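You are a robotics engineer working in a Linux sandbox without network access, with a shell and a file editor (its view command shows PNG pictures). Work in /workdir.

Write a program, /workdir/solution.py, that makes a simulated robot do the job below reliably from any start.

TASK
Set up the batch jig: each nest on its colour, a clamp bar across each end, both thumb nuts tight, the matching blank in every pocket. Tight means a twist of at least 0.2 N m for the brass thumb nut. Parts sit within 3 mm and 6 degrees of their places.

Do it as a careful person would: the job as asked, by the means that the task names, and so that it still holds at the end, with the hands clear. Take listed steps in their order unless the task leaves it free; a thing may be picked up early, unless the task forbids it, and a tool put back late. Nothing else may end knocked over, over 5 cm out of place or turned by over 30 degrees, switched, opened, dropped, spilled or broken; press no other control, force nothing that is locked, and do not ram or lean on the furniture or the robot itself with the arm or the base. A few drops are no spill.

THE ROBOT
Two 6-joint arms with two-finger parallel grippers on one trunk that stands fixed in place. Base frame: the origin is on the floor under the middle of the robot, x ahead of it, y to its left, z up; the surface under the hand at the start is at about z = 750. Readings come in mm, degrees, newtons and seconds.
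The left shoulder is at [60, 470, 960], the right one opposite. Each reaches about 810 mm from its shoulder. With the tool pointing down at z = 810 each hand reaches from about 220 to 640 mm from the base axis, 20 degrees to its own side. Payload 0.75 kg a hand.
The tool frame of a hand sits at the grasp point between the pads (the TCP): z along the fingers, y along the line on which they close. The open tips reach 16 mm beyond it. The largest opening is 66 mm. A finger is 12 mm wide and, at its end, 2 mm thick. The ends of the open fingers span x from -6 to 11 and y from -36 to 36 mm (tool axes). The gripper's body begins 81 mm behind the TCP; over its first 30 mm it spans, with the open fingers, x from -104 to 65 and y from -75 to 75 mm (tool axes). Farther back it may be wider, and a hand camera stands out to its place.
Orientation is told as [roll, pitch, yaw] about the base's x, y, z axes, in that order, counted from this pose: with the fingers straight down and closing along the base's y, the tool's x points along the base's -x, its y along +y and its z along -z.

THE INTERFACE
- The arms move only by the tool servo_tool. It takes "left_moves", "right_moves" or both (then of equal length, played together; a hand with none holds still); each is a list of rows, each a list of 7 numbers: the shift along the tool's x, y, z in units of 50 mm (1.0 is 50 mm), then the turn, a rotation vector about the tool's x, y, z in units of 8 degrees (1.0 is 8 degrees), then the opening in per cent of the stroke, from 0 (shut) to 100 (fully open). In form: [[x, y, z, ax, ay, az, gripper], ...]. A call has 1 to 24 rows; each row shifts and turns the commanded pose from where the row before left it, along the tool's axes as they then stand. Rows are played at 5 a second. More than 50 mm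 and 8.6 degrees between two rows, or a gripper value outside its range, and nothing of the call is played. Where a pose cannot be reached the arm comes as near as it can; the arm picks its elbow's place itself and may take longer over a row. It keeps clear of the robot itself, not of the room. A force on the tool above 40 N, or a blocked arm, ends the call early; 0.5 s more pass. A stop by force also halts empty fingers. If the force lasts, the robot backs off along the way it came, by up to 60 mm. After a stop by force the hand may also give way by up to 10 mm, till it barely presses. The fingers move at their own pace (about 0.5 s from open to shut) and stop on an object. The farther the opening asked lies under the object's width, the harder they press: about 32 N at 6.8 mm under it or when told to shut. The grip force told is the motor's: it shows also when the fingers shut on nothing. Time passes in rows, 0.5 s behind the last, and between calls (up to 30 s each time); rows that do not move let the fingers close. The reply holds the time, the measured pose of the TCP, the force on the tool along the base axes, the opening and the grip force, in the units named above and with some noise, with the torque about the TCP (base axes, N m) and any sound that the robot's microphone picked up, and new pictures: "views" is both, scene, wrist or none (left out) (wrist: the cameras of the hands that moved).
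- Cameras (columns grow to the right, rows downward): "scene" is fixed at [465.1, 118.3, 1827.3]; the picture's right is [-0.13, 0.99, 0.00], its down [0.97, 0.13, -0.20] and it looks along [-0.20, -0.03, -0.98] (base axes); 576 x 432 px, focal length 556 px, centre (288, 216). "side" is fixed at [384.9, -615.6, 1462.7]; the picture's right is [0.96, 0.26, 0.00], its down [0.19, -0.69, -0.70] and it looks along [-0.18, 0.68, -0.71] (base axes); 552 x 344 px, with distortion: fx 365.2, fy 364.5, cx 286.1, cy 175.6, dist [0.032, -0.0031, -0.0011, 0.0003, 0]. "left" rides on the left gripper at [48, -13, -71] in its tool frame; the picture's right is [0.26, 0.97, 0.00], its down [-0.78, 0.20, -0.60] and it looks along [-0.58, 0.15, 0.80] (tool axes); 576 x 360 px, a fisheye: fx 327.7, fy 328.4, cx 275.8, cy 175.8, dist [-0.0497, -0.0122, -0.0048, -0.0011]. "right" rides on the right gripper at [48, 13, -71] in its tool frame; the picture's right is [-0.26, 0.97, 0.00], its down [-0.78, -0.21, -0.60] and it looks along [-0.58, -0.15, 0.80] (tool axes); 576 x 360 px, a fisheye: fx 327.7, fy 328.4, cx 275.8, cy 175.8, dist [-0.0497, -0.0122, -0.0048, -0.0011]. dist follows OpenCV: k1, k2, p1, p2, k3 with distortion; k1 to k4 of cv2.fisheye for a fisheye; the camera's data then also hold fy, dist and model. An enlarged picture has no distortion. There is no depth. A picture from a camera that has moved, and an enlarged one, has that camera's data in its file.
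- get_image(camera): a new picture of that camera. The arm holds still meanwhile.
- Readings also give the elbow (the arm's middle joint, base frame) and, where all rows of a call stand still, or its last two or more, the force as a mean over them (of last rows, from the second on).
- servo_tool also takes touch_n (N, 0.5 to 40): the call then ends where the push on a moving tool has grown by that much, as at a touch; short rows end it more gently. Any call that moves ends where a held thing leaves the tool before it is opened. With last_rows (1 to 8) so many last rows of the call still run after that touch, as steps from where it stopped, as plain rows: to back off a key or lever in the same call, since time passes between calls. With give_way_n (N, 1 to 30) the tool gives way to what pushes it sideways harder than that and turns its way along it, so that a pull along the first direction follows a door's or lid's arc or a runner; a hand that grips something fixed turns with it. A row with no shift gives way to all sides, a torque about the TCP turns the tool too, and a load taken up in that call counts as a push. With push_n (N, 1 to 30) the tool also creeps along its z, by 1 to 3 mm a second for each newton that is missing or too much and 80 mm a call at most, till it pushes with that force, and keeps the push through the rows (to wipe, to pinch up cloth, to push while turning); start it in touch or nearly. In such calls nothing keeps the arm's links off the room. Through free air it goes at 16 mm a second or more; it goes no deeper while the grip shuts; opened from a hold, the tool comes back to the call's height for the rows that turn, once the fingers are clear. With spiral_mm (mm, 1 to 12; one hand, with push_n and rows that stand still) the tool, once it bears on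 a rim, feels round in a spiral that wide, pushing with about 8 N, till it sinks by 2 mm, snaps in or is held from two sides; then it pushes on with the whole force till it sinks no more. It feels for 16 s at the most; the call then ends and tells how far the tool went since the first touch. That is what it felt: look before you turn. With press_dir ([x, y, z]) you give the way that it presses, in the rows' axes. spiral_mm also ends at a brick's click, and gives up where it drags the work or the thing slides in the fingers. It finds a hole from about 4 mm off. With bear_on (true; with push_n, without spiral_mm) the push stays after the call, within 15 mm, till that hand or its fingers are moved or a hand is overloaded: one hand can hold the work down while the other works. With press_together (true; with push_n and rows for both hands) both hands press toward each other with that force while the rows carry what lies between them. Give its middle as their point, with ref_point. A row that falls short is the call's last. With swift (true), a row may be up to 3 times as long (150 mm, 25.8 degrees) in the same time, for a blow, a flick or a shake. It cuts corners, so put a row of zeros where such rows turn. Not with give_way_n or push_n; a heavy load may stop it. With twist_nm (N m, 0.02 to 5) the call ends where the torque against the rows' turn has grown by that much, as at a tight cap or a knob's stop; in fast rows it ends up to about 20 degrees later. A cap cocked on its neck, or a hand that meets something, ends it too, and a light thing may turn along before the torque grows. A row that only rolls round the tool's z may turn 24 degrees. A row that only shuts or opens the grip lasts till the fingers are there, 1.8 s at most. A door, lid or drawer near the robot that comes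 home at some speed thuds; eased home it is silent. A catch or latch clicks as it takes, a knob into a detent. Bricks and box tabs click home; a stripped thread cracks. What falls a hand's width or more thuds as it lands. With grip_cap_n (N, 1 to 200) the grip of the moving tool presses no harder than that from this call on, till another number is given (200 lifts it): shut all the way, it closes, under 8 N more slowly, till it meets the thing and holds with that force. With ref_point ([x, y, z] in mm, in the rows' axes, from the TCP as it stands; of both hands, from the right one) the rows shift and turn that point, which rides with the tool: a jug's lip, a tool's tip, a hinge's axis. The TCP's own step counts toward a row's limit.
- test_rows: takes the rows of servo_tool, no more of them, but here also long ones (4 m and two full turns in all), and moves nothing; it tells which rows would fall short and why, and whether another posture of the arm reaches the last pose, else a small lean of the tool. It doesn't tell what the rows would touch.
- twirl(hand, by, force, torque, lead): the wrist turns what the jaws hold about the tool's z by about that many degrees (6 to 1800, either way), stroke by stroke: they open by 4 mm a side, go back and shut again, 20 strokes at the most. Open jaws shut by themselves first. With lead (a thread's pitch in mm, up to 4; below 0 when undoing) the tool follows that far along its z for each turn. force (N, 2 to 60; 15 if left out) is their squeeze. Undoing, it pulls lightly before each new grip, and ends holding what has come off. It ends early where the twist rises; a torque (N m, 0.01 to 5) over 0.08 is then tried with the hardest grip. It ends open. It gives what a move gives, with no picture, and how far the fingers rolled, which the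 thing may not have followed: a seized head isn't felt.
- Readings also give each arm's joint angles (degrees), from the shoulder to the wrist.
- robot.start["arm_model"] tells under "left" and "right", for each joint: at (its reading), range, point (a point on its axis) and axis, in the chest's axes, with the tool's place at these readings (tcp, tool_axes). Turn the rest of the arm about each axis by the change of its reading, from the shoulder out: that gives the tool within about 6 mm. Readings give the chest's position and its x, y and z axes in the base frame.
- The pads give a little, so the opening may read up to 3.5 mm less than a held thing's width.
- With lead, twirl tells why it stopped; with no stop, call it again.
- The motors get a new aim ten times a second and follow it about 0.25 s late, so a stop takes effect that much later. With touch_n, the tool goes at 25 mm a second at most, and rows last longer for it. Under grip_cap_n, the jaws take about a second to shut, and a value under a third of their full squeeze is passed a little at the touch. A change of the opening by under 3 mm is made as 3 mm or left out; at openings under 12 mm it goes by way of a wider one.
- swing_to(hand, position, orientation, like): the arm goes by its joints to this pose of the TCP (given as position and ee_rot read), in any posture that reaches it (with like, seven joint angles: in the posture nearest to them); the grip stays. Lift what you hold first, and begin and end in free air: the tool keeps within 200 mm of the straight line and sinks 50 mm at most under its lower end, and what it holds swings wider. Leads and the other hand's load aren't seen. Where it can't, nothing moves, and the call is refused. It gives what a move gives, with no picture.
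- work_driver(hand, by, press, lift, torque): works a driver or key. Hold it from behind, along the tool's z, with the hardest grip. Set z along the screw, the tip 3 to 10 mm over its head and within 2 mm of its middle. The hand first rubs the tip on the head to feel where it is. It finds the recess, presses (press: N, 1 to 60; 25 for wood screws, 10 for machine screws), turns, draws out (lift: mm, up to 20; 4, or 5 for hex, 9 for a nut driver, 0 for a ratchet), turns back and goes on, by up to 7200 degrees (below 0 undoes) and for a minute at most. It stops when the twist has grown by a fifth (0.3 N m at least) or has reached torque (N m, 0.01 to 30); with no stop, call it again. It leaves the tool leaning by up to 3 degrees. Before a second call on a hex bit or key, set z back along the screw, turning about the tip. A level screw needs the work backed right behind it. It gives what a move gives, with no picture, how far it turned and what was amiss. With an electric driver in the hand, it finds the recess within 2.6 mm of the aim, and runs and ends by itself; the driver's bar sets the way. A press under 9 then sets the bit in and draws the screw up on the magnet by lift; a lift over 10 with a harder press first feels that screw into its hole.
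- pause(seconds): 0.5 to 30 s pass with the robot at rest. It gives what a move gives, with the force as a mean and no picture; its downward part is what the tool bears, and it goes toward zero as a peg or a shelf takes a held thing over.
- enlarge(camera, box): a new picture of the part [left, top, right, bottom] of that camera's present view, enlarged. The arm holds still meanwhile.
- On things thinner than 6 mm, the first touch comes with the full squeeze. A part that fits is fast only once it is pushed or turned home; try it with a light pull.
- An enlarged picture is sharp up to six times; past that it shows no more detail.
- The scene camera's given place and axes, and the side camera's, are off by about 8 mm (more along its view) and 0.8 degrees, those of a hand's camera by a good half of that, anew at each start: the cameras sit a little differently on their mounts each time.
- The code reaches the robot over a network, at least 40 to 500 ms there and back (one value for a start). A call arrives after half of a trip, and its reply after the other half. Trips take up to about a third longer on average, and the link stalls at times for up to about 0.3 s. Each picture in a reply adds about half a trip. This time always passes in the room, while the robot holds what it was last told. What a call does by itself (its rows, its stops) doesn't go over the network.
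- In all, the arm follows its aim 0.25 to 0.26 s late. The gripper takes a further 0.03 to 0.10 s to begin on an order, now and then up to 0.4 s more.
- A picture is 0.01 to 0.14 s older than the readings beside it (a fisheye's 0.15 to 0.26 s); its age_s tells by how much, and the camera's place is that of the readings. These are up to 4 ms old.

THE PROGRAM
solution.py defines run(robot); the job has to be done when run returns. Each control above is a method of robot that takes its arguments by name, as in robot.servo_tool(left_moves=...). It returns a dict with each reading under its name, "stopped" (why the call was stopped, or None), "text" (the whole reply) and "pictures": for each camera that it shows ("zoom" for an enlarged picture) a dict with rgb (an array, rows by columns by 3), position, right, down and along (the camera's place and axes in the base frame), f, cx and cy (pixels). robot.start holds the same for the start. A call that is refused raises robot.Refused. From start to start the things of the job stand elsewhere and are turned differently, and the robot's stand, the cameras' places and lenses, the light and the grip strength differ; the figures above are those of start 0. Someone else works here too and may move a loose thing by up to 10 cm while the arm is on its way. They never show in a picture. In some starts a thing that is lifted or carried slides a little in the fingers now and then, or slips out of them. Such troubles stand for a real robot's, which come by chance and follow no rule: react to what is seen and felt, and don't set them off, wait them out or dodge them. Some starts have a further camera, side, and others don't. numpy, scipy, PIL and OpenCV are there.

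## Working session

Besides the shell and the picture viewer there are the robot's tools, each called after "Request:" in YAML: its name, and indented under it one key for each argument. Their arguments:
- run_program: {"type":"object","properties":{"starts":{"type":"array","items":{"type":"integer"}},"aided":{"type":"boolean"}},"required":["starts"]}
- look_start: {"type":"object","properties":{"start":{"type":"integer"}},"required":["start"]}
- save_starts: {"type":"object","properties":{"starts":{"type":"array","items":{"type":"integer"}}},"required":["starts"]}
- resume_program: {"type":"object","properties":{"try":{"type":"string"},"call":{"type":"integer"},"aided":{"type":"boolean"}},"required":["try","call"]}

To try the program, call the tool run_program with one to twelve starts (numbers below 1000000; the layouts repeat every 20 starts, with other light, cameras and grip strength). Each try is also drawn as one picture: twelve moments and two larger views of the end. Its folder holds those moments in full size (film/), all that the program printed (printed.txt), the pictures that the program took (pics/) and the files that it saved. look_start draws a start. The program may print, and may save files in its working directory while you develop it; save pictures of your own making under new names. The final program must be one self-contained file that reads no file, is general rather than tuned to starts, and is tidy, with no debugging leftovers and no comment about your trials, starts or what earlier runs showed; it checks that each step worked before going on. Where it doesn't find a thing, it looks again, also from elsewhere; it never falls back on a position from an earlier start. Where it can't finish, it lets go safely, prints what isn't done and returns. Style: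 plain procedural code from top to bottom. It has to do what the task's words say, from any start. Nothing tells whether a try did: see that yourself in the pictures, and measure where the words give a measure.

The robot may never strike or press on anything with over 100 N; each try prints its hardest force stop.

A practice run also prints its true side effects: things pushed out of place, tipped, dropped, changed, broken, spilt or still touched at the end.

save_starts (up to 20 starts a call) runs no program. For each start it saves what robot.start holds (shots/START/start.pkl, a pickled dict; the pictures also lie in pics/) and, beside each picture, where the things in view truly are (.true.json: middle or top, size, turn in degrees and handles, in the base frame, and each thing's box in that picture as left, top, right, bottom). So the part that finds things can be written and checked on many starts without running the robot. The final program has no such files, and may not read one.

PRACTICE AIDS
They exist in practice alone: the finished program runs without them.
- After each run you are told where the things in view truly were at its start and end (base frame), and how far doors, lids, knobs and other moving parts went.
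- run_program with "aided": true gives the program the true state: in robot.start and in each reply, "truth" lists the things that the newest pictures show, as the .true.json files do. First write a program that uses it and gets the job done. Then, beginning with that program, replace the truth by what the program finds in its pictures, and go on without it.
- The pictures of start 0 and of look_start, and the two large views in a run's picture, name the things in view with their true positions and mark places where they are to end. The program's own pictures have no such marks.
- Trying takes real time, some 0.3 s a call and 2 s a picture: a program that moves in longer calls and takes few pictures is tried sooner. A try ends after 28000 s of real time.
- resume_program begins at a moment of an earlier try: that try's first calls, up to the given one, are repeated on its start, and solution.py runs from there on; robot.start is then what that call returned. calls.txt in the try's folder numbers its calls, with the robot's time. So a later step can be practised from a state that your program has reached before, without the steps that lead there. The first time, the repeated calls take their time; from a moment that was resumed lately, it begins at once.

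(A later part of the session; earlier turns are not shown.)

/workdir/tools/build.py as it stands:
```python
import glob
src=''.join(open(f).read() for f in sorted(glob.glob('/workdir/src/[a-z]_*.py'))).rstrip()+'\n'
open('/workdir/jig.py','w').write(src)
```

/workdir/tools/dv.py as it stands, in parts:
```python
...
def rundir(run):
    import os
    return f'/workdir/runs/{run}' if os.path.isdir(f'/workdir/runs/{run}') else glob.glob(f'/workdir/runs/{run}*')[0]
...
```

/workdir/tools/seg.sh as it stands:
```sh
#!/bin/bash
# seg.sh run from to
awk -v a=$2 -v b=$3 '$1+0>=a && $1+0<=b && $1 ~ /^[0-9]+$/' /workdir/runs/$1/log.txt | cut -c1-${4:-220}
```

```bash
cd /workdir; for r in 034_start301 034_start305 034_start306 034_start310; do echo == $r; grep -A24 "plan -> seal SEAT" runs/$r/log.txt | grep -E "plan -> seal|sideways|lower|feel_for|push_in|seat_sighting|twist_home|play_rows" | grep -v "clock:" | cut -c1-190; done | head -150
```

```text
== 034_start301
 568  780.8 plan -> seal SEAT [-47. -45.] cost 0.63 | ('left', 0, 0) q [39. 33. 96.  1. 54. -7.] 
 579  793.1   lower -> short -1.03 drift [ 0.1  -0.04] F [-0.1, 1.0, 0.9] 
 592  807.2   sideways -> 0.18 [ 0.12 -0.01 14.56 -0.31  0.01 -0.08] 
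 593  808.6     lower -> short 1.87 drift [ 0.29 -0.04] F [-0.7, -0.3, 3.4] 
 594  809.6     lower -> short 3.96 drift [ 0.2  -0.21] F [-2.5, 2.0, 7.7] 
 595  810.5     lower -> short 3.86 drift [-0. -0.] F [-1.8, 1.8, 7.4] 
 596  814.4       play_rows -> q5 -9 M -0.26 at [398.8 191.6 789.5] gap 26.4 F [-4.4, 2.7, 11.5] {'push_n': 14, 'press_dir': [0.0008457479623348564, 0.009552992643718393, 0.9999540114634939]
 597  815.4     lower -> short 2.24 drift [ 0.01 -0.09] F [-2.8, 1.2, 5.1] 
 597  815.4   push_in -> True z 0.7 
 602  820.6   seat_sighting -> seal score 0.86 share 0.87 lie [ 0.2   0.25  3.13  0.19 -0.03  0.13] IN true [395.0, 186.0] z765.0 yaw 110.0 tilt 1 
 738  973.1 plan -> seal SEAT [ 47. -45.] cost 1.70 | ('right', 23, 0) q [58. 60. 46.  1. 53. -4.] 
 749  987.5   lower -> short -1.13 drift [-0.67 -1.4 ] F [-0.2, 0.1, 1.9] 
 764 1003.9   sideways -> 1.82 [-1.2   1.27 13.54 -1.   -0.43  0.33] 
 770 1010.0   sideways -> 0.51 [-0.51 -0.03 13.36  0.87  0.24 -0.18] 
 771 1011.7     lower -> short 2.93 drift [1.24 0.27] F [-2.1, -1.2, 3.8] 
 772 1012.7     lower -> short 6.74 drift [-0.12  0.51] F [-3.2, -4.1, 7.0] 
 773 1020.6       play_rows -> q5 -4 M -0.00 at [394.6  96.7 800. ] gap 26.4 F [-1.7, -2.8, -0.2] {'push_n': 4, 'spiral_mm': 3, 'press_dir': [0.39537750412779754, -8.314970629393419e-05, 0.9
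 773 1020.6     feel_for_pocket -> moved [0.83 1.08 0.  ] 
 774 1024.5       play_rows -> q5 -3 M -0.15 at [397.9 102.4 793.4] gap 26.4 F [-2.0, -5.1, 11.0] {'push_n': 14, 'press_dir': [0.37767705969438625, 0.00034298718838065304, 0.9259373202006665
 841 1103.7 plan -> seal SEAT [  0. -45.] cost 0.60 | ('left', 0, 0) q [43. 38. 87.  1. 58. -3.] 
 850 1116.0   lower -> short -1.12 drift [-0.03  0.24] F [-0.5, -0.4, 1.6] 
 861 1127.4   sideways -> 0.95 [-0.64 -0.46 13.58  0.21  0.34 -0.23] 
 867 1133.2   sideways -> 0.27 [ 0.07 -0.15 13.74 -0.11  0.19  0.2 ] 
 868 1134.8     lower -> short 0.96 drift [0.08 0.05] F [0.6, 0.1, 1.8] 
 869 1135.7     lower -> short 2.36 drift [ 0.3  -0.11] F [-2.0, 0.1, 5.2] 
 870 1136.7     lower -> short 4.16 drift [ 0.1  -0.11] F [-2.2, 1.4, 7.0] 
 871 1140.6       play_rows -> q5 -3 M -0.14 at [398.2 144.8 789.8] gap 26.4 F [-4.1, 4.5, 12.8] {'push_n': 14, 'press_dir': [0.005022099709171802, -0.00446427199180217, 0.9999774241402125],
 872 1141.5     lower -> short 0.06 drift [-0.1  0. ] F [-2.3, 0.5, 4.1] 
 872 1141.5   push_in -> True z -1.4 
== 034_start305
 953 1107.1 plan -> seal SEAT [ 47. -45.] cost 1.23 | ('left', 23, 0) q [ 47.  56.  53.   6.  47. -16.] 
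 963 1116.8   lower -> short -0.38 drift [-0.45  0.3 ] F [0.3, 0.4, 0.6] 
 978 1132.4   sideways -> 1.04 [-0.79 -0.63 12.21  0.09 -0.07 -0.1 ] 
 982 1135.6   sideways -> 1.20 [-1.1   0.06 11.12 -0.14  0.58 -0.24] 
 988 1140.5   sideways -> 1.43 [-0.71 -1.18 12.94 -0.16 -0.04 -0.13] 
1031 1186.8 plan -> seal SEAT [-47. -45.] cost 0.81 | ('left', 0, 0) q [42. 59. 45. -1. 75. 13.] 
1042 1199.9   lower -> short -4.23 drift [-2.39  2.65] F [-1.9, 5.2, 0.2] 
1055 1214.5   sideways -> 0.63 [-0.16 -0.47 13.56  0.14  0.11  0.11] 
1056 1215.9     lower -> short 2.53 drift [ 0.6  -0.39] F [0.2, 0.5, 4.3] 
1057 1216.7     lower -> short 4.32 drift [0.1  0.41] F [1.0, 1.4, 7.3] 
1058 1217.5     lower -> short 4.22 drift [0. 0.] F [-0.8, 1.5, 7.7] 
1059 1221.3       play_rows -> q5 13 M -0.21 at [500.8  77.9 790.5] gap 26.3 F [-4.0, 6.2, 14.3] {'push_n': 14, 'press_dir': [-0.0018845677799524323, -0.011172867870639674, 0.999935805653456
1060 1222.1     lower -> short 7.63 drift [-0.1  0.1] F [-7.3, 8.3, 11.2] 
1060 1222.1   push_in -> False z 6.1 
1129 1287.9 plan -> seal SEAT [  0. -45.] cost 2.38 | ('right', 29, 0) q [ 49.  60.  48.   5.  44. -18.] 
1140 1301.5   lower -> short -0.61 drift [-1.12 -0.38] F [0.5, -0.2, 1.0] 
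1155 1315.9   sideways -> 1.95 [-0.53  1.88 12.17 -0.19  0.74  0.17] 
1163 1322.8   sideways -> 1.21 [-0.67 -0.89 12.85  0.2  -0.04 -0.21] 
1171 1329.7   sideways -> 1.07 [-0.65  0.83 13.16  0.09  0.07 -0.19] 
1172 1331.1     lower -> short 1.98 drift [1.13 1.09] F [1.1, 0.5, 2.4] 
1173 1331.9     lower -> short 5.38 drift [0.37 0.32] F [-0.5, -1.4, 3.6] 
1174 1332.7     lower -> short 4.99 drift [ 0.03 -0.03] F [-0.6, 0.5, 3.0] 
== 034_start306
 679  860.3 plan -> seal SEAT [ 47. -45.] cost 0.85 | ('left', 8, 0) q [ 39.  59.  45.   5.  69. -16.] 
 687  869.2   lower -> short 0.40 drift [0.03 0.69] F [0.4, -0.8, 1.5] 
 701  882.1   sideways -> 1.88 [-0.53 -1.8  12.51  0.4   0.01 -0.25] 
 707  887.2   sideways -> 0.57 [-0.53 -0.07 14.02  0.01 -1.03 -0.08] 
 708  888.5     lower -> short 1.98 drift [ 0.75 -0.35] F [-4.9, 3.6, 2.0] 
 709  889.3     lower -> short 3.69 drift [ 0.28 -0.72] F [-2.5, 1.4, 3.9] 
 710  890.1     lower -> short 3.59 drift [-0. -0.] F [-1.5, 0.4, 3.5] 
 711  893.9       play_rows -> q5 -17 M -0.20 at [521.1  76.1 791.6] gap 26.2 F [-3.7, 2.5, 15.8] {'push_n': 14, 'press_dir': [0.13316135654115574, 0.011160681527348684, 0.9910315294237436],
 712  894.8     lower -> short 0.17 drift [-0.14  0.14] F [-4.0, 3.0, 1.4] 
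 712  894.8   push_in -> True z -1.3 
 777  957.0 plan -> seal SEAT [  0. -45.] cost 2.44 | ('right', 29, 0) q [53. 62. 44. -3. 47. 12.] 
 786  968.4   lower -> short -1.77 drift [-1.16 -1.46] F [-0.5, -0.6, 1.5] 
 800  981.4   sideways -> 0.82 [-0.16  0.89 12.67 -0.39  0.28  0.16] 
 806  986.5   sideways -> 0.73 [-0.07 -0.52 13.21  0.38 -0.07 -0.29] 
 807  987.9     lower -> short 2.11 drift [0.46 0.51] F [-0.4, -0.7, 2.9] 
 808  988.8     lower -> short 5.51 drift [0.18 0.5 ] F [-1.3, -1.9, 5.7] 
 809  989.6     lower -> short 5.51 drift [-0.01  0.  ] F [-3.0, -3.6, 7.4] 
 810 1000.0       play_rows -> q5 12 M -0.02 at [467.   71.6 795.9] gap 26.2 F [0.1, 0.0, -1.1] {'push_n': 4, 'spiral_mm': 3, 'press_dir': [0.5041309504123059, -0.011938009792916315, 0.86354
 810 1000.0     feel_for_pocket -> moved [ 1.01 -0.24  0.  ] 
 811 1003.8       play_rows -> q5 13 M -0.06 at [471.   75.6 792.8] gap 26.2 F [-6.4, -9.8, 15.6] {'push_n': 14, 'press_dir': [0.52105587855774, -0.021217862388572813, 0.8532587964598322], '
 876 1070.7 plan -> seal SEAT [-47. -45.] cost 2.02 | ('right', -23, 0) q [  59.   59.   48.  -12.   54. -144.] 
 887 1083.5   lower -> short 0.08 drift [-0.55 -0.47] F [0.1, 0.8, 1.3] 
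 901 1099.8   sideways -> 2.88 [ 2.86  0.5   9.89  0.69 -0.07  0.07] 
 907 1105.0   sideways -> 1.94 [ 1.19  1.44 11.28  0.24 -0.45 -0.4 ] 
 913 1110.0   sideways -> 0.79 [ 0.41 -0.54 14.46 -0.11  0.12  0.36] 
 914 1111.4     lower -> short 1.75 drift [0.25 0.51] F [0.1, 0.0, 2.5] 
 915 1112.2     lower -> short 3.75 drift [ 0.   -0.29] F [-2.2, -3.1, 2.7] 
 916 1113.0     lower -> short 3.65 drift [0. 0.] F [-0.9, -2.7, 3.8] 
== 034_start310
 537  792.0 plan -> seal SEAT [-47. -45.] cost 0.69 | ('left', 0, 0) q [48. 32. 97.  1. 53.  1.] 
 543  800.8   lower -> short 1.14 drift [ 0.41 -0.87] F [1.3, -0.9, 1.4] 
 555  813.1   sideways -> 0.98 [ 0.16 -0.87 14.75  0.13  0.26 -0.03] 
 559  817.1   sideways -> 0.45 [ 0.55  0.01 13.85 -0.17 -0.18 -0.06] 
 560  818.7     lower -> short 2.76 drift [ 0.18 -0.12] F [-0.9, 0.8, 8.9] 
 561  819.7     lower -> short 6.08 drift [-0.1   0.19] F [-3.0, 3.5, 12.1] 
 562  836.6       play_rows -> q5 2 M -0.01 at [347.8 138.1 794.7] gap 26.4 F [-5.0, 5.6, 3.7] {'push_n': 4, 'spiral_mm': 3, 'press_dir': [0.01218953312113272, -0.00492640755407603, 0.999913
 562  836.6     feel_for_pocket -> moved [ 0.09 -0.29  0.  ] 
 563  840.7       play_rows -> q5 1 M -0.19 at [352.5 133.5 790.2] gap 26.4 F [-3.9, 4.7, 13.7] {'push_n': 14, 'press_dir': [-0.004997444363146315, -0.008805275659943615, 0.9999487450216585]
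 564  841.7     lower -> short -1.17 drift [-0.09  0.01] F [-0.6, -1.2, 0.6] 
 648  937.3 plan -> seal SEAT [ 47. -45.] cost 0.78 | ('right', 8, 0) q [61. 55. 53. -3. 67. 36.] 
 659  951.3   lower -> short 0.62 drift [ 0.04 -0.48] F [0.5, 1.2, 1.8] 
 674  967.4   sideways -> 3.10 [-2.76 -1.14  9.62 -0.95  0.72  0.23] 
 678  971.5   sideways -> 1.32 [-0.29 -1.21 13.3   0.12  0.03 -0.25] 
 682  975.5   sideways -> 0.54 [-0.41  0.21 13.83 -0.3   0.11 -0.03] 
 683  977.1     lower -> short 1.84 drift [0.45 0.19] F [0.3, -0.3, 2.8] 
 684  978.1     lower -> short 5.27 drift [0.49 0.41] F [0.1, -2.3, 7.4] 
 685  979.2     lower -> short 5.07 drift [ 0.2 -0.1] F [0.1, -1.5, 9.7] 
 797 1116.5 plan -> seal SEAT [  0. -45.] cost 1.19 | ('right', 16, 0) q [62. 58. 47.  1. 60.  6.] 
 808 1131.4   lower -> short 0.36 drift [-0.77  1.04] F [0.5, 0.2, 0.9] 
 823 1148.8   sideways -> 0.85 [-0.79 -0.08 11.52 -0.36  0.24  0.24] 
 827 1153.0   sideways -> 1.16 [-1.1   0.26 13.25  0.07  0.64 -0.08] 
 831 1157.3   sideways -> 1.43 [-0.63 -1.16 11.44  0.02  0.   -0.39] 
```

```bash
cd /workdir; tools/seg.sh 034_start305 1044 1100 200 | grep -vE "find_jig|clock:"; echo; tools/seg.sh 034_start301 770 782 200| grep -vE "find_jig|clock:"; echo;  tools/seg.sh 034_start306 806 820 200| grep -vE "find_jig|clock:"; echo; tools/seg.sh 034_start305 1171 1192 200| grep -vE "find_jig|clock:" | head -14
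```

```text
1045 1202.7 pick -> True gap 26.3 (14 calls 0.1s)
1045 1202.7 insert  
1046 1207.5     glide -> 20 rows, off [ 0.2  0.9  0.3  0.   0.1 -0.5] gap 26.3 
1049 1209.5   measure_hold -> change [-1.03  0.21  3.02 -0.08 -0.73 -0.06] share 0.78 gap 26.3 true [491.0, 90.0] z806.0 yaw -160.0 tilt 1 
1053 1213.4   approach -> miss [-0.28  0.21  0.4  -0.06 -0.09 -0.17] 
1055 1214.5   measure_hold -> change [-0.15 -0.08  0.29  0.07  0.19  0.04] share 0.79 gap 26.3 true [494.0, 87.0] z778.0 yaw -160.0 tilt 0 
1055 1214.5   sideways -> 0.63 [-0.16 -0.47 13.56  0.14  0.11  0.11] 
1056 1215.9     lower -> short 2.53 drift [ 0.6  -0.39] F [0.2, 0.5, 4.3] 
1057 1216.7     lower -> short 4.32 drift [0.1  0.41] F [1.0, 1.4, 7.3] 
1058 1217.5     lower -> short 4.22 drift [0. 0.] F [-0.8, 1.5, 7.7] 
1059 1221.3       play_rows -> q5 13 M -0.21 at [500.8  77.9 790.5] gap 26.3 F [-4.0, 6.2, 14.3] {'push_n': 14, 'press_dir': [-0.0018845677799524323, -0.011172867870639674, 0.9999358056534569], 'ref_p
1060 1222.1     lower -> short 7.63 drift [-0.1  0.1] F [-7.3, 8.3, 11.2] 
1060 1222.1   push_in -> False z 6.1 
1064 1224.9   measure_hold -> change [-0.48 -0.   -0.07  0.08  1.13 -0.05] share 0.81 gap 26.3 true [495.0, 87.0] z778.0 yaw -162.0 tilt 2 
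1068 1228.7   approach -> miss [ 0.33 -0.08 -0.28 -0.08 -0.28  0.08] 
1070 1229.8   measure_hold -> change [ 0.17  0.17 -0.15  0.34 -0.23  0.06] share 0.73 gap 26.3 true [493.0, 88.0] z775.0 yaw -161.0 tilt 1 
1070 1229.8   sideways -> 1.94 [-1.83  0.39 10.59  0.22  0.21  0.17] 
1072 1232.1   approach -> miss [-0.2   0.02 -0.06 -0.02 -0.   -0.16] 
1074 1233.2   measure_hold -> change [-0.04 -0.14 -0.11 -0.31  0.17 -0.01] share 0.81 gap 26.3 true [496.0, 87.0] z778.0 yaw -161.0 tilt 0 
1074 1233.2   sideways -> 0.83 [ 0.53  0.66 13.52 -0.31  0.08  0.24] 
1075 1234.3     lower -> short 1.71 drift [0.   0.02] F [-0.9, -0.5, 3.4] 
1076 1235.1     lower -> short 3.60 drift [ 0.1 -0.8] F [-0.7, -0.5, 3.4] 
1077 1236.0     lower -> short 3.60 drift [ 0.1 -0. ] F [-1.3, 0.1, 4.8] 
1078 1239.8       play_rows -> q5 12 M -0.14 at [501.1  78.  790.7] gap 26.3 F [-7.4, 6.6, 11.1] {'push_n': 14, 'press_dir': [0.016049148918306725, 0.005871925643056686, 0.9998539619905702], 'ref_poin
1079 1240.6     lower -> short 6.90 drift [-0.01 -0.01] F [-7.0, 5.7, 8.9] 
1079 1240.6   push_in -> False z 5.4 
1083 1243.4   measure_hold -> change [-0.69 -0.02 -0.02 -0.28  0.45  0.04] share 0.80 gap 26.3 true [494.0, 87.0] z778.0 yaw -164.0 tilt 1 
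1087 1247.3   approach -> miss [ 0.11  0.1  -0.24  0.07 -0.14  0.28] 
1089 1248.4   measure_hold -> change [ 0.2   0.16 -0.2   0.4  -0.3   0.05] share 0.77 gap 26.3 true [493.0, 88.0] z777.0 yaw -164.0 tilt 1 
1089 1248.4   sideways -> 1.32 [-1.2   0.26 12.2   0.53 -0.07 -0.23] 
1093 1252.4   approach -> miss [-0.28  0.27  0.06 -0.02  0.22  0.07] 
1095 1253.5   measure_hold -> change [-0.32 -0.17  0.41 -0.29  0.4  -0.12] share 0.78 gap 26.3 true [495.0, 88.0] z778.0 yaw -164.0 tilt 1 
1095 1253.5   sideways -> 0.57 [ 0.    0.64 13.94 -0.38  0.55 -0.09] 
1096 1254.8     lower -> short 0.45 drift [ 0.41 -0.87] F [0.8, -1.8, 2.8] 
1097 1255.7     lower -> short 4.15 drift [ 0.1 -0.1] F [-4.0, 2.3, 6.7] 
1098 1256.5     lower -> short 4.05 drift [0.1 0. ] F [-4.4, 4.4, 5.2] 
1099 1260.3       play_rows -> q5 12 M -0.14 at [501.2  77.8 790.7] gap 26.3 F [-8.2, 7.9, 13.3] {'push_n': 14, 'press_dir': [0.022992881648490872, 0.002242129410557877, 0.9997331145106704], 'ref_poin
1100 1261.1     lower -> short 7.24 drift [ 0.19 -0.1 ] F [-2.1, 1.7, 13.6] 
1100 1261.1   push_in -> False z 5.7 

 770 1010.0   measure_hold -> change [ 0.19  0.1  -0.18  0.84  0.16  0.01] share 0.69 gap 26.4 true [394.0, 92.0] z777.0 yaw 40.0 tilt 1 
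 770 1010.0   sideways -> 0.51 [-0.51 -0.03 13.36  0.87  0.24 -0.18] 
 771 1011.7     lower -> short 2.93 drift [1.24 0.27] F [-2.1, -1.2, 3.8] 
 772 1012.7     lower -> short 6.74 drift [-0.12  0.51] F [-3.2, -4.1, 7.0] 
 773 1020.6         STOPPED servo_tool stopped in row 3 (right hand): it sank and bears again, or is held from two sides; the commanded pose is now the measured one
 773 1020.6       play_rows -> q5 -4 M -0.00 at [394.6  96.7 800. ] gap 26.4 F [-1.7, -2.8, -0.2] {'push_n': 4, 'spiral_mm': 3, 'press_dir': [0.39537750412779754, -8.314970629393419e-05, 0.91851871092
 773 1020.6     feel_for_pocket -> moved [0.83 1.08 0.  ] 
 774 1024.5       play_rows -> q5 -3 M -0.15 at [397.9 102.4 793.4] gap 26.4 F [-2.0, -5.1, 11.0] {'push_n': 14, 'press_dir': [0.37767705969438625, 0.00034298718838065304, 0.9259373202006665], 'ref_po
 775 1025.5     lower -> short 0.78 drift [-0.09  0.32] F [-2.4, -2.7, 1.9] 
 775 1025.5   push_in -> True z -0.7 
 780 1030.3   seat_sighting -> seal score 0.76 share 0.77 lie [ 0.45  0.27  0.93 -1.92 -4.41  0.37] IN true [395.0, 93.0] z764.0 yaw 42.0 tilt 6 
 780 1030.3 insert -> done (28 calls 1.5s)
 780 1030.3 plan  
 780 1030.3 plan -> cube SEAT [0. 0.] cost 0.59 | ('left', 16, 0) q [ 44.  37.  90. -14.  46.  53.] 
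 780 1030.3 pick cube [412.5 -22.3 750. ] h-8.9 t0.0 ('left', 16, 0) q [ 58.  60.  47. -12.  66.  53.]

 806  986.5   measure_hold -> change [ 0.28 -0.03 -0.22  0.05  0.01 -0.05] share 0.72 gap 26.2 true [470.0, 70.0] z777.0 yaw -97.0 tilt 1 
 806  986.5   sideways -> 0.73 [-0.07 -0.52 13.21  0.38 -0.07 -0.29] 
 807  987.9     lower -> short 2.11 drift [0.46 0.51] F [-0.4, -0.7, 2.9] 
 808  988.8     lower -> short 5.51 drift [0.18 0.5 ] F [-1.3, -1.9, 5.7] 
 809  989.6     lower -> short 5.51 drift [-0.01  0.  ] F [-3.0, -3.6, 7.4] 
 810 1000.0         STOPPED servo_tool stopped in row 3 (right hand): it sank and bears again, or is held from two sides; the commanded pose is now the measured one
 810 1000.0       play_rows -> q5 12 M -0.02 at [467.   71.6 795.9] gap 26.2 F [0.1, 0.0, -1.1] {'push_n': 4, 'spiral_mm': 3, 'press_dir': [0.5041309504123059, -0.011938009792916315, 0.863544711499392
 810 1000.0     feel_for_pocket -> moved [ 1.01 -0.24  0.  ] 
 811 1003.8       play_rows -> q5 13 M -0.06 at [471.   75.6 792.8] gap 26.2 F [-6.4, -9.8, 15.6] {'push_n': 14, 'press_dir': [0.52105587855774, -0.021217862388572813, 0.8532587964598322], 'ref_point'
 812 1004.7     lower -> short 1.01 drift [0.2  0.34] F [-3.4, -1.6, 1.7] 
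 812 1004.7   push_in -> True z -0.5 
 817 1008.6   seat_sighting -> seal score 0.81 share 0.82 lie [-0.57 -0.65  2.3  -3.26  3.94 -0.12] IN true [471.0, 71.0] z764.0 yaw -87.0 tilt 6 
 817 1008.6 insert -> done (28 calls 1.5s)
 817 1008.6 plan  
 817 1008.6 plan -> cube STAGE [371.8 -40.  750. ] h90.0 t0.0 cost 3.03 | ('right', -8, 0) q [ 55.  53.  60.  -4.  74. -30.] 
 817 1008.6 pick cube [ 398.9 -146.3  750. ] h-45.7 t0.0 ('right', -8, 0) q [39. 38. 91. 11. 53. 81.]

1171 1329.7   measure_hold -> change [-0.09  0.01  0.03  0.01  0.   -0.04] share 0.76 gap 26.3 true [493.0, 38.0] z778.0 yaw 124.0 tilt 1 
1171 1329.7   sideways -> 1.07 [-0.65  0.83 13.16  0.09  0.07 -0.19] 
1172 1331.1     lower -> short 1.98 drift [1.13 1.09] F [1.1, 0.5, 2.4] 
1173 1331.9     lower -> short 5.38 drift [0.37 0.32] F [-0.5, -1.4, 3.6] 
1174 1332.7     lower -> short 4.99 drift [ 0.03 -0.03] F [-0.6, 0.5, 3.0] 
1175 1342.7         STOPPED servo_tool stopped in row 3 (right hand): it sank and bears again, or is held from two sides; the commanded pose is now the measured one
1175 1342.7       play_rows -> q5 -19 M -0.05 at [491.8  30.1 795.6] gap 26.3 F [-0.5, 1.0, -4.2] {'push_n': 4, 'spiral_mm': 3, 'press_dir': [0.5050001749582865, 0.010185138382244602, 0.86305914411947
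1175 1342.7     feel_for_pocket -> moved [0.21 0.79 0.  ] 
1176 1346.5       play_rows -> q5 -18 M -0.31 at [494.9  34.4 793. ] gap 26.3 F [-4.6, -4.1, 6.9] {'push_n': 14, 'press_dir': [0.5262324544693892, 0.017322839051223327, 0.8501642918344241], 'ref_point
1177 1347.4     lower -> short 0.52 drift [0.45 0.54] F [-1.1, -1.6, 0.0] 
1177 1347.4   push_in -> True z -1.0 
1182 1351.2   seat_sighting -> seal score 0.85 share 0.86 lie [-0.17  0.03  0.64 -1.86 -2.36 -0.  ] IN true [495.0, 40.0] z764.0 yaw 125.0 tilt 4 
1182 1351.2 insert -> done (39 calls 2.3s)
1182 1351.2 inspect  
```

```bash
cd /workdir; cat tools/calls.py; python tools/calls.py 034_start307 332 343 right; cat > tools/an57.py <<'EOF'
import re,glob,sys
rows=[]
for r in sorted(glob.glob('/workdir/runs/03[1-9]_*/log.txt')+glob.glob('/workdir/runs/04*_*/log.txt')):
    cur=None
    for l in open(r):
        m=re.search(r"plan -> (seal|cube|hexagon) SEAT.*\('(\w+)', (-?\d+), 0\)",l)
        if m: cur=dict(run=r.split('/')[-2],n=l.split()[0],name=m[1],lean=int(m[3]),feel=0,z=[],pick=None)
        elif 'plan ->' in l: cur=None
        if not cur: continue
        if 'lower ->' in l and cur['pick'] is None: cur['pick']=float(l.split('short')[1].split()[0])
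        if 'feel_for_pocket' in l: cur['feel']=1
        if 'push_in ->' in l: cur['z'].append(float(l.split(' z ')[1].split()[0]))
        m=re.search(r"seat_sighting.*lie \[(.*?)\].* z(\S+) yaw \S+ tilt (\d+)",l)
        if m:
            v=[float(x) for x in m[1].split()]; cur.update(lie=v,tz=float(m[2])-764,tt=int(m[3])); rows.append(cur); cur=None
for c in sorted(rows,key=lambda c:(c['name'],abs(c['lean']))):
    t=(c['lie'][3]**2+c['lie'][4]**2)**.5
    if c['name']=='seal' or c['tt']>1 or abs(c['tz'])>0.5 or t>2 or c['z'][-1]>1: print(c['run'],c['n'],c['name'],'lean',c['lean'],'pick',c['pick'],'feel',c['feel'],'z',c['z'],'seen z %.1f t %.1f'%(c['lie'][2],t),'| true z',c['tz'],'t',c['tt'])
print(len(rows))
EOF
python tools/an57.py
```

```text
from dv import *
run,a,b,h=sys.argv[1],int(sys.argv[2]),int(sys.argv[3]),sys.argv[4]
C=pickle.load(open(rundir(run)+'/calls.pkl','rb'))
arm=Record(name=h,side=-1 if h=='left' else 1)
for n,name,k,r in C:
    if a<=n<=b and h+'_position' in r:
        note(arm,r); aim=np.delete(k['like'],2) if 'like' in k else None
        print(n,name[:5],r['clock'],r[h+'_position'],arm.joints,'aim-q',(aim-arm.joints) if aim is not None else '',r[h+'_wrist_force'])
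333 swing 436.4 [434.2, -36.8, 821.0] [ 50.82  57.83  41.68  -4.75  83.19 -54.43] aim-q [ 0.3  -0.72  0.14 -0.   -0.25  0.18] [0.4, 0.2, 0.4]
334 swing 437.5 [434.1, -36.8, 836.6] [ 50.46  56.69  40.86  -3.66  84.93 -55.54] aim-q [-0.35 -2.68 -1.31 -0.    0.37 -0.23] [0.0, 0.4, -1.7]
335 swing 438.5 [434.7, -36.8, 824.1] [ 50.69  57.33  42.04  -4.49  82.99 -54.89] aim-q [ 0.41 -0.56 -0.19 -0.18 -0.05  0.58] [0.0, 0.1, 0.9]
336 pause 439.8 [434.1, -36.4, 823.2] [ 50.79  57.44  42.02  -4.57  82.97 -54.78] aim-q  [0.5, -1.0, 4.4]
338 swing 441.8 [432.1, -37.6, 824.2] [ 50.89  57.38  41.95  -4.61  83.73 -54.79] aim-q [-0.74 -3.95 -1.94 -0.47  2.18 -1.  ] [3.9, 4.6, 4.9]
339 pause 443.1 [432.1, -37.6, 824.2] [ 50.89  57.38  41.95  -4.61  83.73 -54.79] aim-q  [4.0, 4.5, 4.6]
340 pause 444.3 [432.1, -37.6, 824.2] [ 50.89  57.38  41.95  -4.61  83.73 -54.79] aim-q  [3.5, 2.7, 4.1]
341 swing 445.3 [432.0, -38.0, 829.6] [ 50.86  57.2   41.27  -4.58  84.79 -55.08] aim-q [ 0.12 -2.11 -0.8   0.03 -0.11 -0.08] [-1.1, -1.7, -1.5]
342 swing 446.4 [431.1, -38.9, 860.2] [ 50.86  56.23  37.31  -4.53  90.29 -55.48] aim-q [ 0.12 -2.77 -0.53 -0.01 -0.32 -0.26] [0.0, 0.5, -0.9]
343 servo 448.6 [308.5, 3.9, 811.5] [ 63.45  50.8   57.39  -3.07  77.62 -41.65] aim-q  [2.3, 7.7, -2.1]
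032_start12 589 cube lean -8 pick -0.84 feel 0 z [1.5] seen z -0.8 t 0.3 | true z 0.0 t 0
032_start17 467 cube lean 8 pick -0.43 feel 0 z [2.2] seen z 0.5 t 0.8 | true z 0.0 t 0
032_start17 778 cube lean -8 pick -0.05 feel 0 z [0.3] seen z 2.4 t 2.1 | true z 0.0 t 0
034_start300 652 cube lean -8 pick -0.74 feel 0 z [1.6] seen z 0.4 t 0.7 | true z 0.0 t 0
034_start306 838 cube lean 8 pick -1.12 feel 0 z [1.5] seen z -1.1 t 3.0 | true z 0.0 t 0
034_start307 588 cube lean -8 pick 0.37 feel 0 z [1.1] seen z 0.6 t 0.4 | true z 0.0 t 0
034_start315 718 cube lean -8 pick -0.5 feel 0 z [-0.1] seen z -1.2 t 2.3 | true z 0.0 t 0
034_start310 496 cube lean 16 pick -0.02 feel 0 z [0.4] seen z 0.5 t 2.4 | true z 0.0 t 0
034_start310 693 cube lean -23 pick 0.25 feel 0 z [0.4] seen z -2.1 t 2.3 | true z 0.0 t 0
032_start17 668 hexagon lean 0 pick -0.44 feel 0 z [1.3] seen z 1.7 t 0.8 | true z 0.0 t 0
034_start301 666 hexagon lean 0 pick -0.34 feel 0 z [3.0] seen z 0.2 t 0.8 | true z 0.0 t 0
034_start304 928 hexagon lean 0 pick -0.35 feel 0 z [1.6] seen z 2.1 t 1.5 | true z 0.0 t 0
034_start306 1051 hexagon lean 0 pick -0.33 feel 0 z [1.2] seen z 2.1 t 2.7 | true z 0.0 t 0
034_start310 463 hexagon lean 0 pick -0.1 feel 0 z [0.6] seen z 0.7 t 2.7 | true z 0.0 t 0
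034_start315 640 hexagon lean 0 pick -0.67 feel 0 z [0.5] seen z -0.9 t 2.4 | true z 0.0 t 0
032_start12 546 hexagon lean -8 pick -0.51 feel 0 z [-0.2] seen z 1.9 t 2.3 | true z 0.0 t 0
034_start300 775 hexagon lean -8 pick -1.88 feel 0 z [3.4] seen z 0.8 t 3.5 | true z 0.0 t 0
034_start315 527 hexagon lean -8 pick -0.34 feel 0 z [0.6] seen z -0.5 t 2.7 | true z 0.0 t 0
032_start16 743 hexagon lean -16 pick 0.19 feel 0 z [0.7] seen z 3.4 t 2.1 | true z 0.0 t 0
034_start302 540 hexagon lean -16 pick -1.43 feel 0 z [0.2] seen z 2.2 t 4.4 | true z 0.0 t 0
032_start12 668 hexagon lean -23 pick -0.16 feel 0 z [1.2] seen z 4.3 t 0.2 | true z 0.0 t 0
034_start313 614 hexagon lean 23 pick -1.54 feel 1 z [1.3] seen z 0.3 t 0.5 | true z 0.0 t 0
032_start5 708 hexagon lean 40 pick -3.12 feel 0 z [1.5] seen z 0.2 t 0.8 | true z 0.0 t 0
031_start13 102 seal lean 0 pick -0.14 feel 0 z [-1.7] seen z 0.4 t 0.9 | true z 0.0 t 0
031_start13 150 seal lean 0 pick 1.37 feel 1 z [-1.9] seen z 0.7 t 1.4 | true z 0.0 t 1
031_start18 95 seal lean 0 pick 0.17 feel 1 z [-1.1] seen z 2.3 t 3.5 | true z 0.0 t 4
031_start2 123 seal lean 0 pick 0.39 feel 0 z [-2.6] seen z -1.7 t 1.2 | true z 0.0 t 0
031_start2 231 seal lean 0 pick -1.08 feel 0 z [-0.2] seen z 1.8 t 0.9 | true z 0.0 t 1
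031_start5 220 seal lean 0 pick -1.09 feel 0 z [-1.9] seen z -0.8 t 1.2 | true z 0.0 t 1
032_start11 1024 seal lean 0 pick -0.4 feel 0 z [-1.0] seen z 0.4 t 1.6 | true z 0.0 t 0
032_start12 767 seal lean 0 pick -0.31 feel 0 z [-1.5] seen z 0.8 t 0.9 | true z 0.0 t 0
032_start14 457 seal lean 0 pick -0.3 feel 0 z [-1.7] seen z 0.9 t 0.4 | true z 0.0 t 0
032_start14 640 seal lean 0 pick -2.04 feel 0 z [-0.2] seen z 0.5 t 0.9 | true z 1.0 t 1
032_start16 645 seal lean 0 pick 0.35 feel 1 z [-1.9] seen z 0.8 t 1.0 | true z 0.0 t 1
032_start17 705 seal lean 0 pick 0.29 feel 0 z [-2.3] seen z 0.5 t 0.7 | true z 0.0 t 0
032_start17 818 seal lean 0 pick -0.38 feel 1 z [-2.4] seen z 0.4 t 1.7 | true z 0.0 t 0
032_start5 1123 seal lean 0 pick -0.26 feel 0 z [-1.2] seen z 1.3 t 0.1 | true z 0.0 t 0
034_start300 871 seal lean 0 pick -0.28 feel 0 z [-0.4] seen z 2.2 t 0.8 | true z 0.0 t 0
034_start301 568 seal lean 0 pick -1.03 feel 0 z [0.7] seen z 3.1 t 0.2 | true z 1.0 t 1
034_start301 841 seal lean 0 pick -1.12 feel 0 z [-1.4] seen z 0.7 t 1.1 | true z 0.0 t 0
034_start302 628 seal lean 0 pick 0.58 feel 1 z [-1.9] seen z 0.9 t 1.3 | true z 0.0 t 0
034_start302 996 seal lean 0 pick -0.44 feel 0 z [-1.4] seen z 0.6 t 0.4 | true z 0.0 t 0
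034_start305 1031 seal lean 0 pick -4.23 feel 0 z [6.1, 5.4, 5.7, 3.1] seen z 6.0 t 0.6 | true z 3.0 t 1
034_start307 628 seal lean 0 pick 0.95 feel 0 z [-1.2] seen z 0.3 t 1.0 | true z 0.0 t 0
034_start310 537 seal lean 0 pick 1.14 feel 1 z [-2.7] seen z 0.7 t 1.7 | true z 0.0 t 0
034_start313 570 seal lean 0 pick -0.41 feel 1 z [-1.7] seen z 1.1 t 2.2 | true z 0.0 t 0
034_start313 702 seal lean 0 pick 0.54 feel 0 z [-1.8] seen z 1.0 t 1.1 | true z 0.0 t 0
034_start319 779 seal lean 0 pick 0.13 feel 0 z [-2.2] seen z 0.1 t 4.1 | true z 0.0 t 0
031_start5 149 seal lean -8 pick 0.09 feel 1 z [-2.5] seen z -1.0 t 1.5 | true z 0.0 t 0
032_start11 853 seal lean 8 pick -0.61 feel 0 z [-1.4] seen z 2.5 t 0.7 | true z 0.0 t 0
032_start12 629 seal lean 8 pick 0.97 feel 0 z [-2.7] seen z -1.2 t 0.4 | true z 0.0 t 0
032_start14 771 seal lean -8 pick 0.03 feel 0 z [-1.1] seen z 0.3 t 0.7 | true z 0.0 t 0
032_start16 711 seal lean -8 pick 0.03 feel 0 z [-0.1] seen z 0.3 t 0.9 | true z 0.0 t 0
032_start17 433 seal lean 8 pick 0.84 feel 1 z [-1.8] seen z 2.0 t 1.8 | true z 0.0 t 0
032_start5 1057 seal lean 8 pick 0.11 feel 1 z [-1.6] seen z 1.6 t 0.4 | true z 0.0 t 0
034_start300 591 seal lean 8 pick 0.21 feel 0 z [-2.2] seen z 2.2 t 0.9 | true z 0.0 t 0
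034_start300 714 seal lean -8 pick -1.4 feel 1 z [-0.3] seen z 0.7 t 1.5 | true z 0.0 t 1
034_start304 672 seal lean 8 pick 0.46 feel 1 z [-2.7] seen z 1.7 t 1.4 | true z 0.0 t 0
034_start306 679 seal lean 8 pick 0.4 feel 0 z [-1.3] seen z 2.5 t 0.8 | true z 0.0 t 1
034_start307 893 seal lean 8 pick 0.01 feel 0 z [-3.2] seen z 0.7 t 0.5 | true z 0.0 t 1
034_start310 648 seal lean 8 pick 0.62 feel 1 z [-1.9] seen z 1.9 t 0.3 | true z 0.0 t 0
034_start319 850 seal lean 8 pick 0.27 feel 0 z [0.2] seen z 2.0 t 1.8 | true z 0.0 t 2
031_start5 106 seal lean 16 pick 0.22 feel 0 z [-1.8] seen z -0.4 t 0.6 | true z 0.0 t 0
032_start16 875 seal lean -16 pick -1.31 feel 1 z [-0.7] seen z 2.6 t 1.0 | true z 0.0 t 1
032_start5 1021 seal lean -16 pick -0.3 feel 0 z [-0.7] seen z 1.0 t 3.6 | true z 1.0 t 1
034_start304 845 seal lean 16 pick 1.56 feel 0 z [-2.4] seen z 0.8 t 1.4 | true z 0.0 t 1
034_start310 797 seal lean 16 pick 0.36 feel 1 z [-2.4] seen z 1.9 t 3.3 | true z 0.0 t 4
034_start319 809 seal lean 16 pick 0.63 feel 0 z [-1.2] seen z 1.2 t 0.4 | true z 0.0 t 0
031_start13 183 seal lean 23 pick -0.19 feel 1 z [-3.2] seen z -1.4 t 0.4 | true z 0.0 t 0
031_start18 210 seal lean 23 pick 0.43 feel 0 z [-1.4] seen z 1.5 t 1.3 | true z 0.0 t 1
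031_start2 167 seal lean -23 pick 0.7 feel 1 z [-2.2] seen z 1.6 t 1.5 | true z 0.0 t 1
032_start11 1094 seal lean 23 pick -0.47 feel 1 z [-1.0] seen z 0.8 t 3.4 | true z 0.0 t 4
032_start12 881 seal lean 23 pick -0.11 feel 1 z [-1.1] seen z 0.3 t 0.4 | true z 0.0 t 1
034_start301 738 seal lean 23 pick -1.13 feel 1 z [-0.7] seen z 0.9 t 4.8 | true z 0.0 t 6
034_start305 953 seal lean 23 pick -0.38 feel 0 z [-0.7] seen z 1.2 t 0.2 | true z 0.0 t 1
034_start306 876 seal lean -23 pick 0.08 feel 0 z [-0.1] seen z 4.3 t 0.7 | true z 0.0 t 2
034_start307 856 seal lean 23 pick -0.33 feel 0 z [-2.2] seen z 1.1 t 0.6 | true z 0.0 t 1
034_start313 877 seal lean 23 pick -0.74 feel 1 z [-0.3] seen z 1.1 t 1.2 | true z 0.0 t 2
034_start315 679 seal lean -23 pick 0.33 feel 0 z [-1.8] seen z -0.8 t 0.8 | true z 0.0 t 0
034_start315 754 seal lean -23 pick -1.76 feel 1 z [0.4] seen z -0.2 t 1.0 | true z 0.0 t 1
031_start18 132 seal lean 29 pick -1.92 feel 1 z [9.3, -0.6] seen z 0.1 t 2.9 | true z 0.0 t 4
034_start302 766 seal lean -29 pick -0.82 feel 0 z [0.3] seen z 0.5 t 1.0 | true z 0.0 t 2
034_start304 994 seal lean 29 pick 0.24 feel 0 z [-2.0] seen z 0.0 t 0.3 | true z 0.0 t 0
034_start305 1129 seal lean 29 pick -0.61 feel 1 z [-1.0] seen z 0.6 t 3.0 | true z 0.0 t 4
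034_start306 777 seal lean 29 pick -1.77 feel 1 z [-0.5] seen z 2.3 t 5.1 | true z 0.0 t 6
034_start315 952 seal lean 29 pick 0.24 feel 0 z [-1.4] seen z -1.2 t 0.3 | true z 0.0 t 0
165
```

```bash
cd /workdir; cat > tools/an58.py <<'EOF'
from dv import *
for run,a,b,h in (('034_start301',768,777,'right'),('034_start306',804,814,'right'),('034_start301',866,874,'left'),('034_start310',559,566,'left')):
    C=pickle.load(open(rundir(run)+'/calls.pkl','rb')); print(run)
    for n,name,k,r in C:
        if a<=n<=b and h+'_position' in r: print(n,name[:5],r['clock'],r[h+'_position'],r[h+'_ee_rot'],r[h+'_wrist_force'],r[h+'_moment'],r[h+'_finger_gap'], [x for x in k if x in('push_n','spiral_mm')], [l for l in r['text'].split('\n') if ':' not in l[:25]][:2])
EOF
python tools/an58.py | cut -c1-330
```

```text
034_start301
768 swing 1008.8 [395.4, 82.6, 806.8] [0.4, -20.7, 61.1] [0.3, 1.4, -0.3] [-0.04, 0.01, -0.06] 26.4 [] []
769 pause 1010.0 [396.0, 82.3, 805.5] [0.4, -20.7, 61.1] [0.8, 0.7, 0.4] [-0.08, 0.02, -0.03] 26.4 [] []
771 swing 1011.7 [397.3, 82.6, 801.0] [-0.1, -21.1, 61.5] [-2.1, -1.2, 3.8] [-0.03, 0.07, -0.02] 26.4 [] []
772 swing 1012.7 [397.2, 83.1, 800.8] [-0.2, -21.2, 61.5] [-3.2, -4.1, 7.0] [-0.13, 0.08, -0.01] 26.4 [] []
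773 servo 1020.6 [396.7, 83.9, 798.2] [-0.2, -20.1, 61.6] [-1.7, -2.8, -0.2] [0.07, -0.06, -0.01] 26.4 ['push_n', 'spiral_mm'] ["right joints allow a turn about the tool's z of: [180.0, -170.0]", 'the right tool went since the first touch: [-0.3, 0.9, -2.5]']
774 servo 1024.5 [400.0, 89.7, 791.3] [-0.1, -22.0, 61.0] [-2.0, -5.1, 11.0] [0.0, 0.1, -0.13] 26.4 ['push_n'] ["right joints allow a turn about the tool's z of: [180.0, -170.0]"]
775 swing 1025.5 [399.9, 90.0, 791.4] [-0.3, -21.1, 61.5] [-2.4, -2.7, 1.9] [0.23, 0.0, 0.0] 26.4 [] []
776 servo 1027.1 [399.9, 90.1, 791.2] [-0.2, -21.2, 61.5] [0.3, 0.7, -0.5] [-0.06, -0.02, -0.02] 33.2 [] ["right joints allow a turn about the tool's z of: [170.0, -170.0]"]
777 swing 1028.0 [399.7, 89.7, 793.5] [-0.1, -20.7, 61.5] [0.0, -1.1, -2.5] [0.03, -0.01, -0.02] 33.2 [] []
034_start306
804 swing 985.5 [467.0, 62.6, 806.7] [2.8, -29.1, 42.5] [0.8, 1.1, -0.2] [-0.09, -0.01, 0.03] 26.2 [] []
805 pause 986.5 [467.2, 61.7, 805.3] [2.9, -29.1, 42.3] [1.0, 1.1, 1.3] [-0.11, -0.01, 0.05] 26.2 [] []
807 swing 987.9 [467.7, 62.2, 800.2] [3.0, -29.3, 42.2] [-0.4, -0.7, 2.9] [-0.05, 0.01, 0.05] 26.2 [] []
808 swing 988.8 [467.9, 62.7, 799.6] [3.1, -29.5, 42.2] [-1.3, -1.9, 5.7] [-0.09, 0.07, -0.01] 26.2 [] []
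809 swing 989.6 [467.9, 62.7, 799.6] [3.1, -29.6, 42.2] [-3.0, -3.6, 7.4] [-0.06, 0.04, 0.04] 26.2 [] []
810 servo 1000.0 [467.9, 62.1, 794.4] [3.8, -30.7, 42.0] [0.1, 0.0, -1.1] [0.14, -0.15, -0.04] 26.2 ['push_n', 'spiral_mm'] ["right joints allow a turn about the tool's z of: [160.0, -180.0]", 'the right tool went since the first touch: [0.2, -0.5, -5.1]']
811 servo 1003.8 [471.9, 66.1, 791.2] [3.8, -31.7, 41.4] [-6.4, -9.8, 15.6] [-0.38, -0.01, -0.24] 26.2 ['push_n'] ["right joints allow a turn about the tool's z of: [160.0, -180.0]"]
812 swing 1004.7 [471.9, 66.5, 791.6] [3.3, -29.7, 42.0] [-3.4, -1.6, 1.7] [0.15, -0.14, -0.03] 26.2 [] []
813 servo 1005.8 [471.9, 66.2, 791.6] [3.1, -29.3, 42.2] [-4.2, -5.5, 2.9] [-0.02, -0.05, -0.02] 33.2 [] ["right joints allow a turn about the tool's z of: [160.0, -180.0]"]
814 swing 1006.6 [471.8, 65.6, 794.2] [2.9, -28.9, 42.2] [-0.5, -0.1, -2.5] [0.02, -0.04, 0.0] 33.2 [] []
034_start301
866 pause 1133.2 [397.7, 144.2, 806.5] [-1.0, 2.5, -45.4] [0.8, -0.2, -0.4] [0.01, 0.03, 0.05] 26.4 [] []
868 swing 1134.8 [397.8, 144.3, 799.7] [-1.0, 2.3, -45.4] [0.6, 0.1, 1.8] [0.05, 0.01, 0.03] 26.4 [] []
869 swing 1135.7 [398.1, 144.2, 797.1] [-1.0, 2.3, -45.4] [-2.0, 0.1, 5.2] [0.05, 0.06, 0.01] 26.4 [] []
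870 swing 1136.7 [398.2, 144.1, 795.4] [-1.0, 2.3, -45.4] [-2.2, 1.4, 7.0] [0.12, 0.07, 0.01] 26.4 [] []
871 servo 1140.6 [398.7, 144.1, 791.3] [-1.1, 2.1, -46.1] [-4.1, 4.5, 12.8] [-0.16, 0.06, -0.14] 26.4 ['push_n'] ["left joints allow a turn about the tool's z of: [170.0, -170.0]"]
872 swing 1141.5 [398.6, 144.1, 791.3] [-1.1, 2.2, -46.1] [-2.3, 0.5, 4.1] [-0.06, -0.07, -0.07] 26.4 [] []
873 servo 1144.0 [399.3, 145.1, 791.3] [-1.0, 2.2, -46.0] [-0.1, -0.9, -0.4] [0.03, 0.02, -0.01] 33.2 [] ["left joints allow a turn about the tool's z of: [170.0, -170.0]"]
874 swing 1145.0 [399.9, 144.6, 797.6] [-1.0, 2.3, -46.1] [0.3, -0.1, -1.2] [-0.08, 0.0, 0.0] 33.2 [] []
034_start310
560 swing 818.7 [349.3, 141.3, 802.0] [-0.5, 1.9, -47.0] [-0.9, 0.8, 8.9] [0.04, 0.01, 0.04] 26.4 [] []
561 swing 819.7 [349.2, 141.5, 801.3] [-0.5, 1.8, -47.0] [-3.0, 3.5, 12.1] [0.1, 0.09, 0.02] 26.4 [] []
562 servo 836.6 [349.0, 141.4, 795.2] [-0.3, 2.8, -46.7] [-5.0, 5.6, 3.7] [0.03, 0.01, -0.01] 26.4 ['push_n', 'spiral_mm'] ["left joints allow a turn about the tool's z of: [170.0, -170.0]", 'the left tool went since the first touch: [0.1, -0.2, -6.1]']
563 servo 840.7 [353.8, 137.0, 790.5] [-0.4, 1.3, -47.4] [-3.9, 4.7, 13.7] [0.02, 0.11, -0.19] 26.4 ['push_n'] ["left joints allow a turn about the tool's z of: [170.0, -170.0]"]
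564 swing 841.7 [353.7, 137.0, 790.5] [-0.4, 1.5, -47.2] [-0.6, -1.2, 0.6] [-0.22, -0.1, -0.08] 26.4 [] []
565 servo 842.8 [353.0, 139.0, 790.7] [-0.4, 2.4, -47.0] [-2.6, 2.0, 2.0] [-0.06, -0.01, -0.04] 33.2 [] ["left joints allow a turn about the tool's z of: [170.0, -170.0]"]
566 swing 843.8 [353.2, 138.3, 796.6] [-0.5, 2.3, -46.9] [-0.7, 0.9, -1.3] [-0.01, -0.05, -0.02] 33.2 [] []
```

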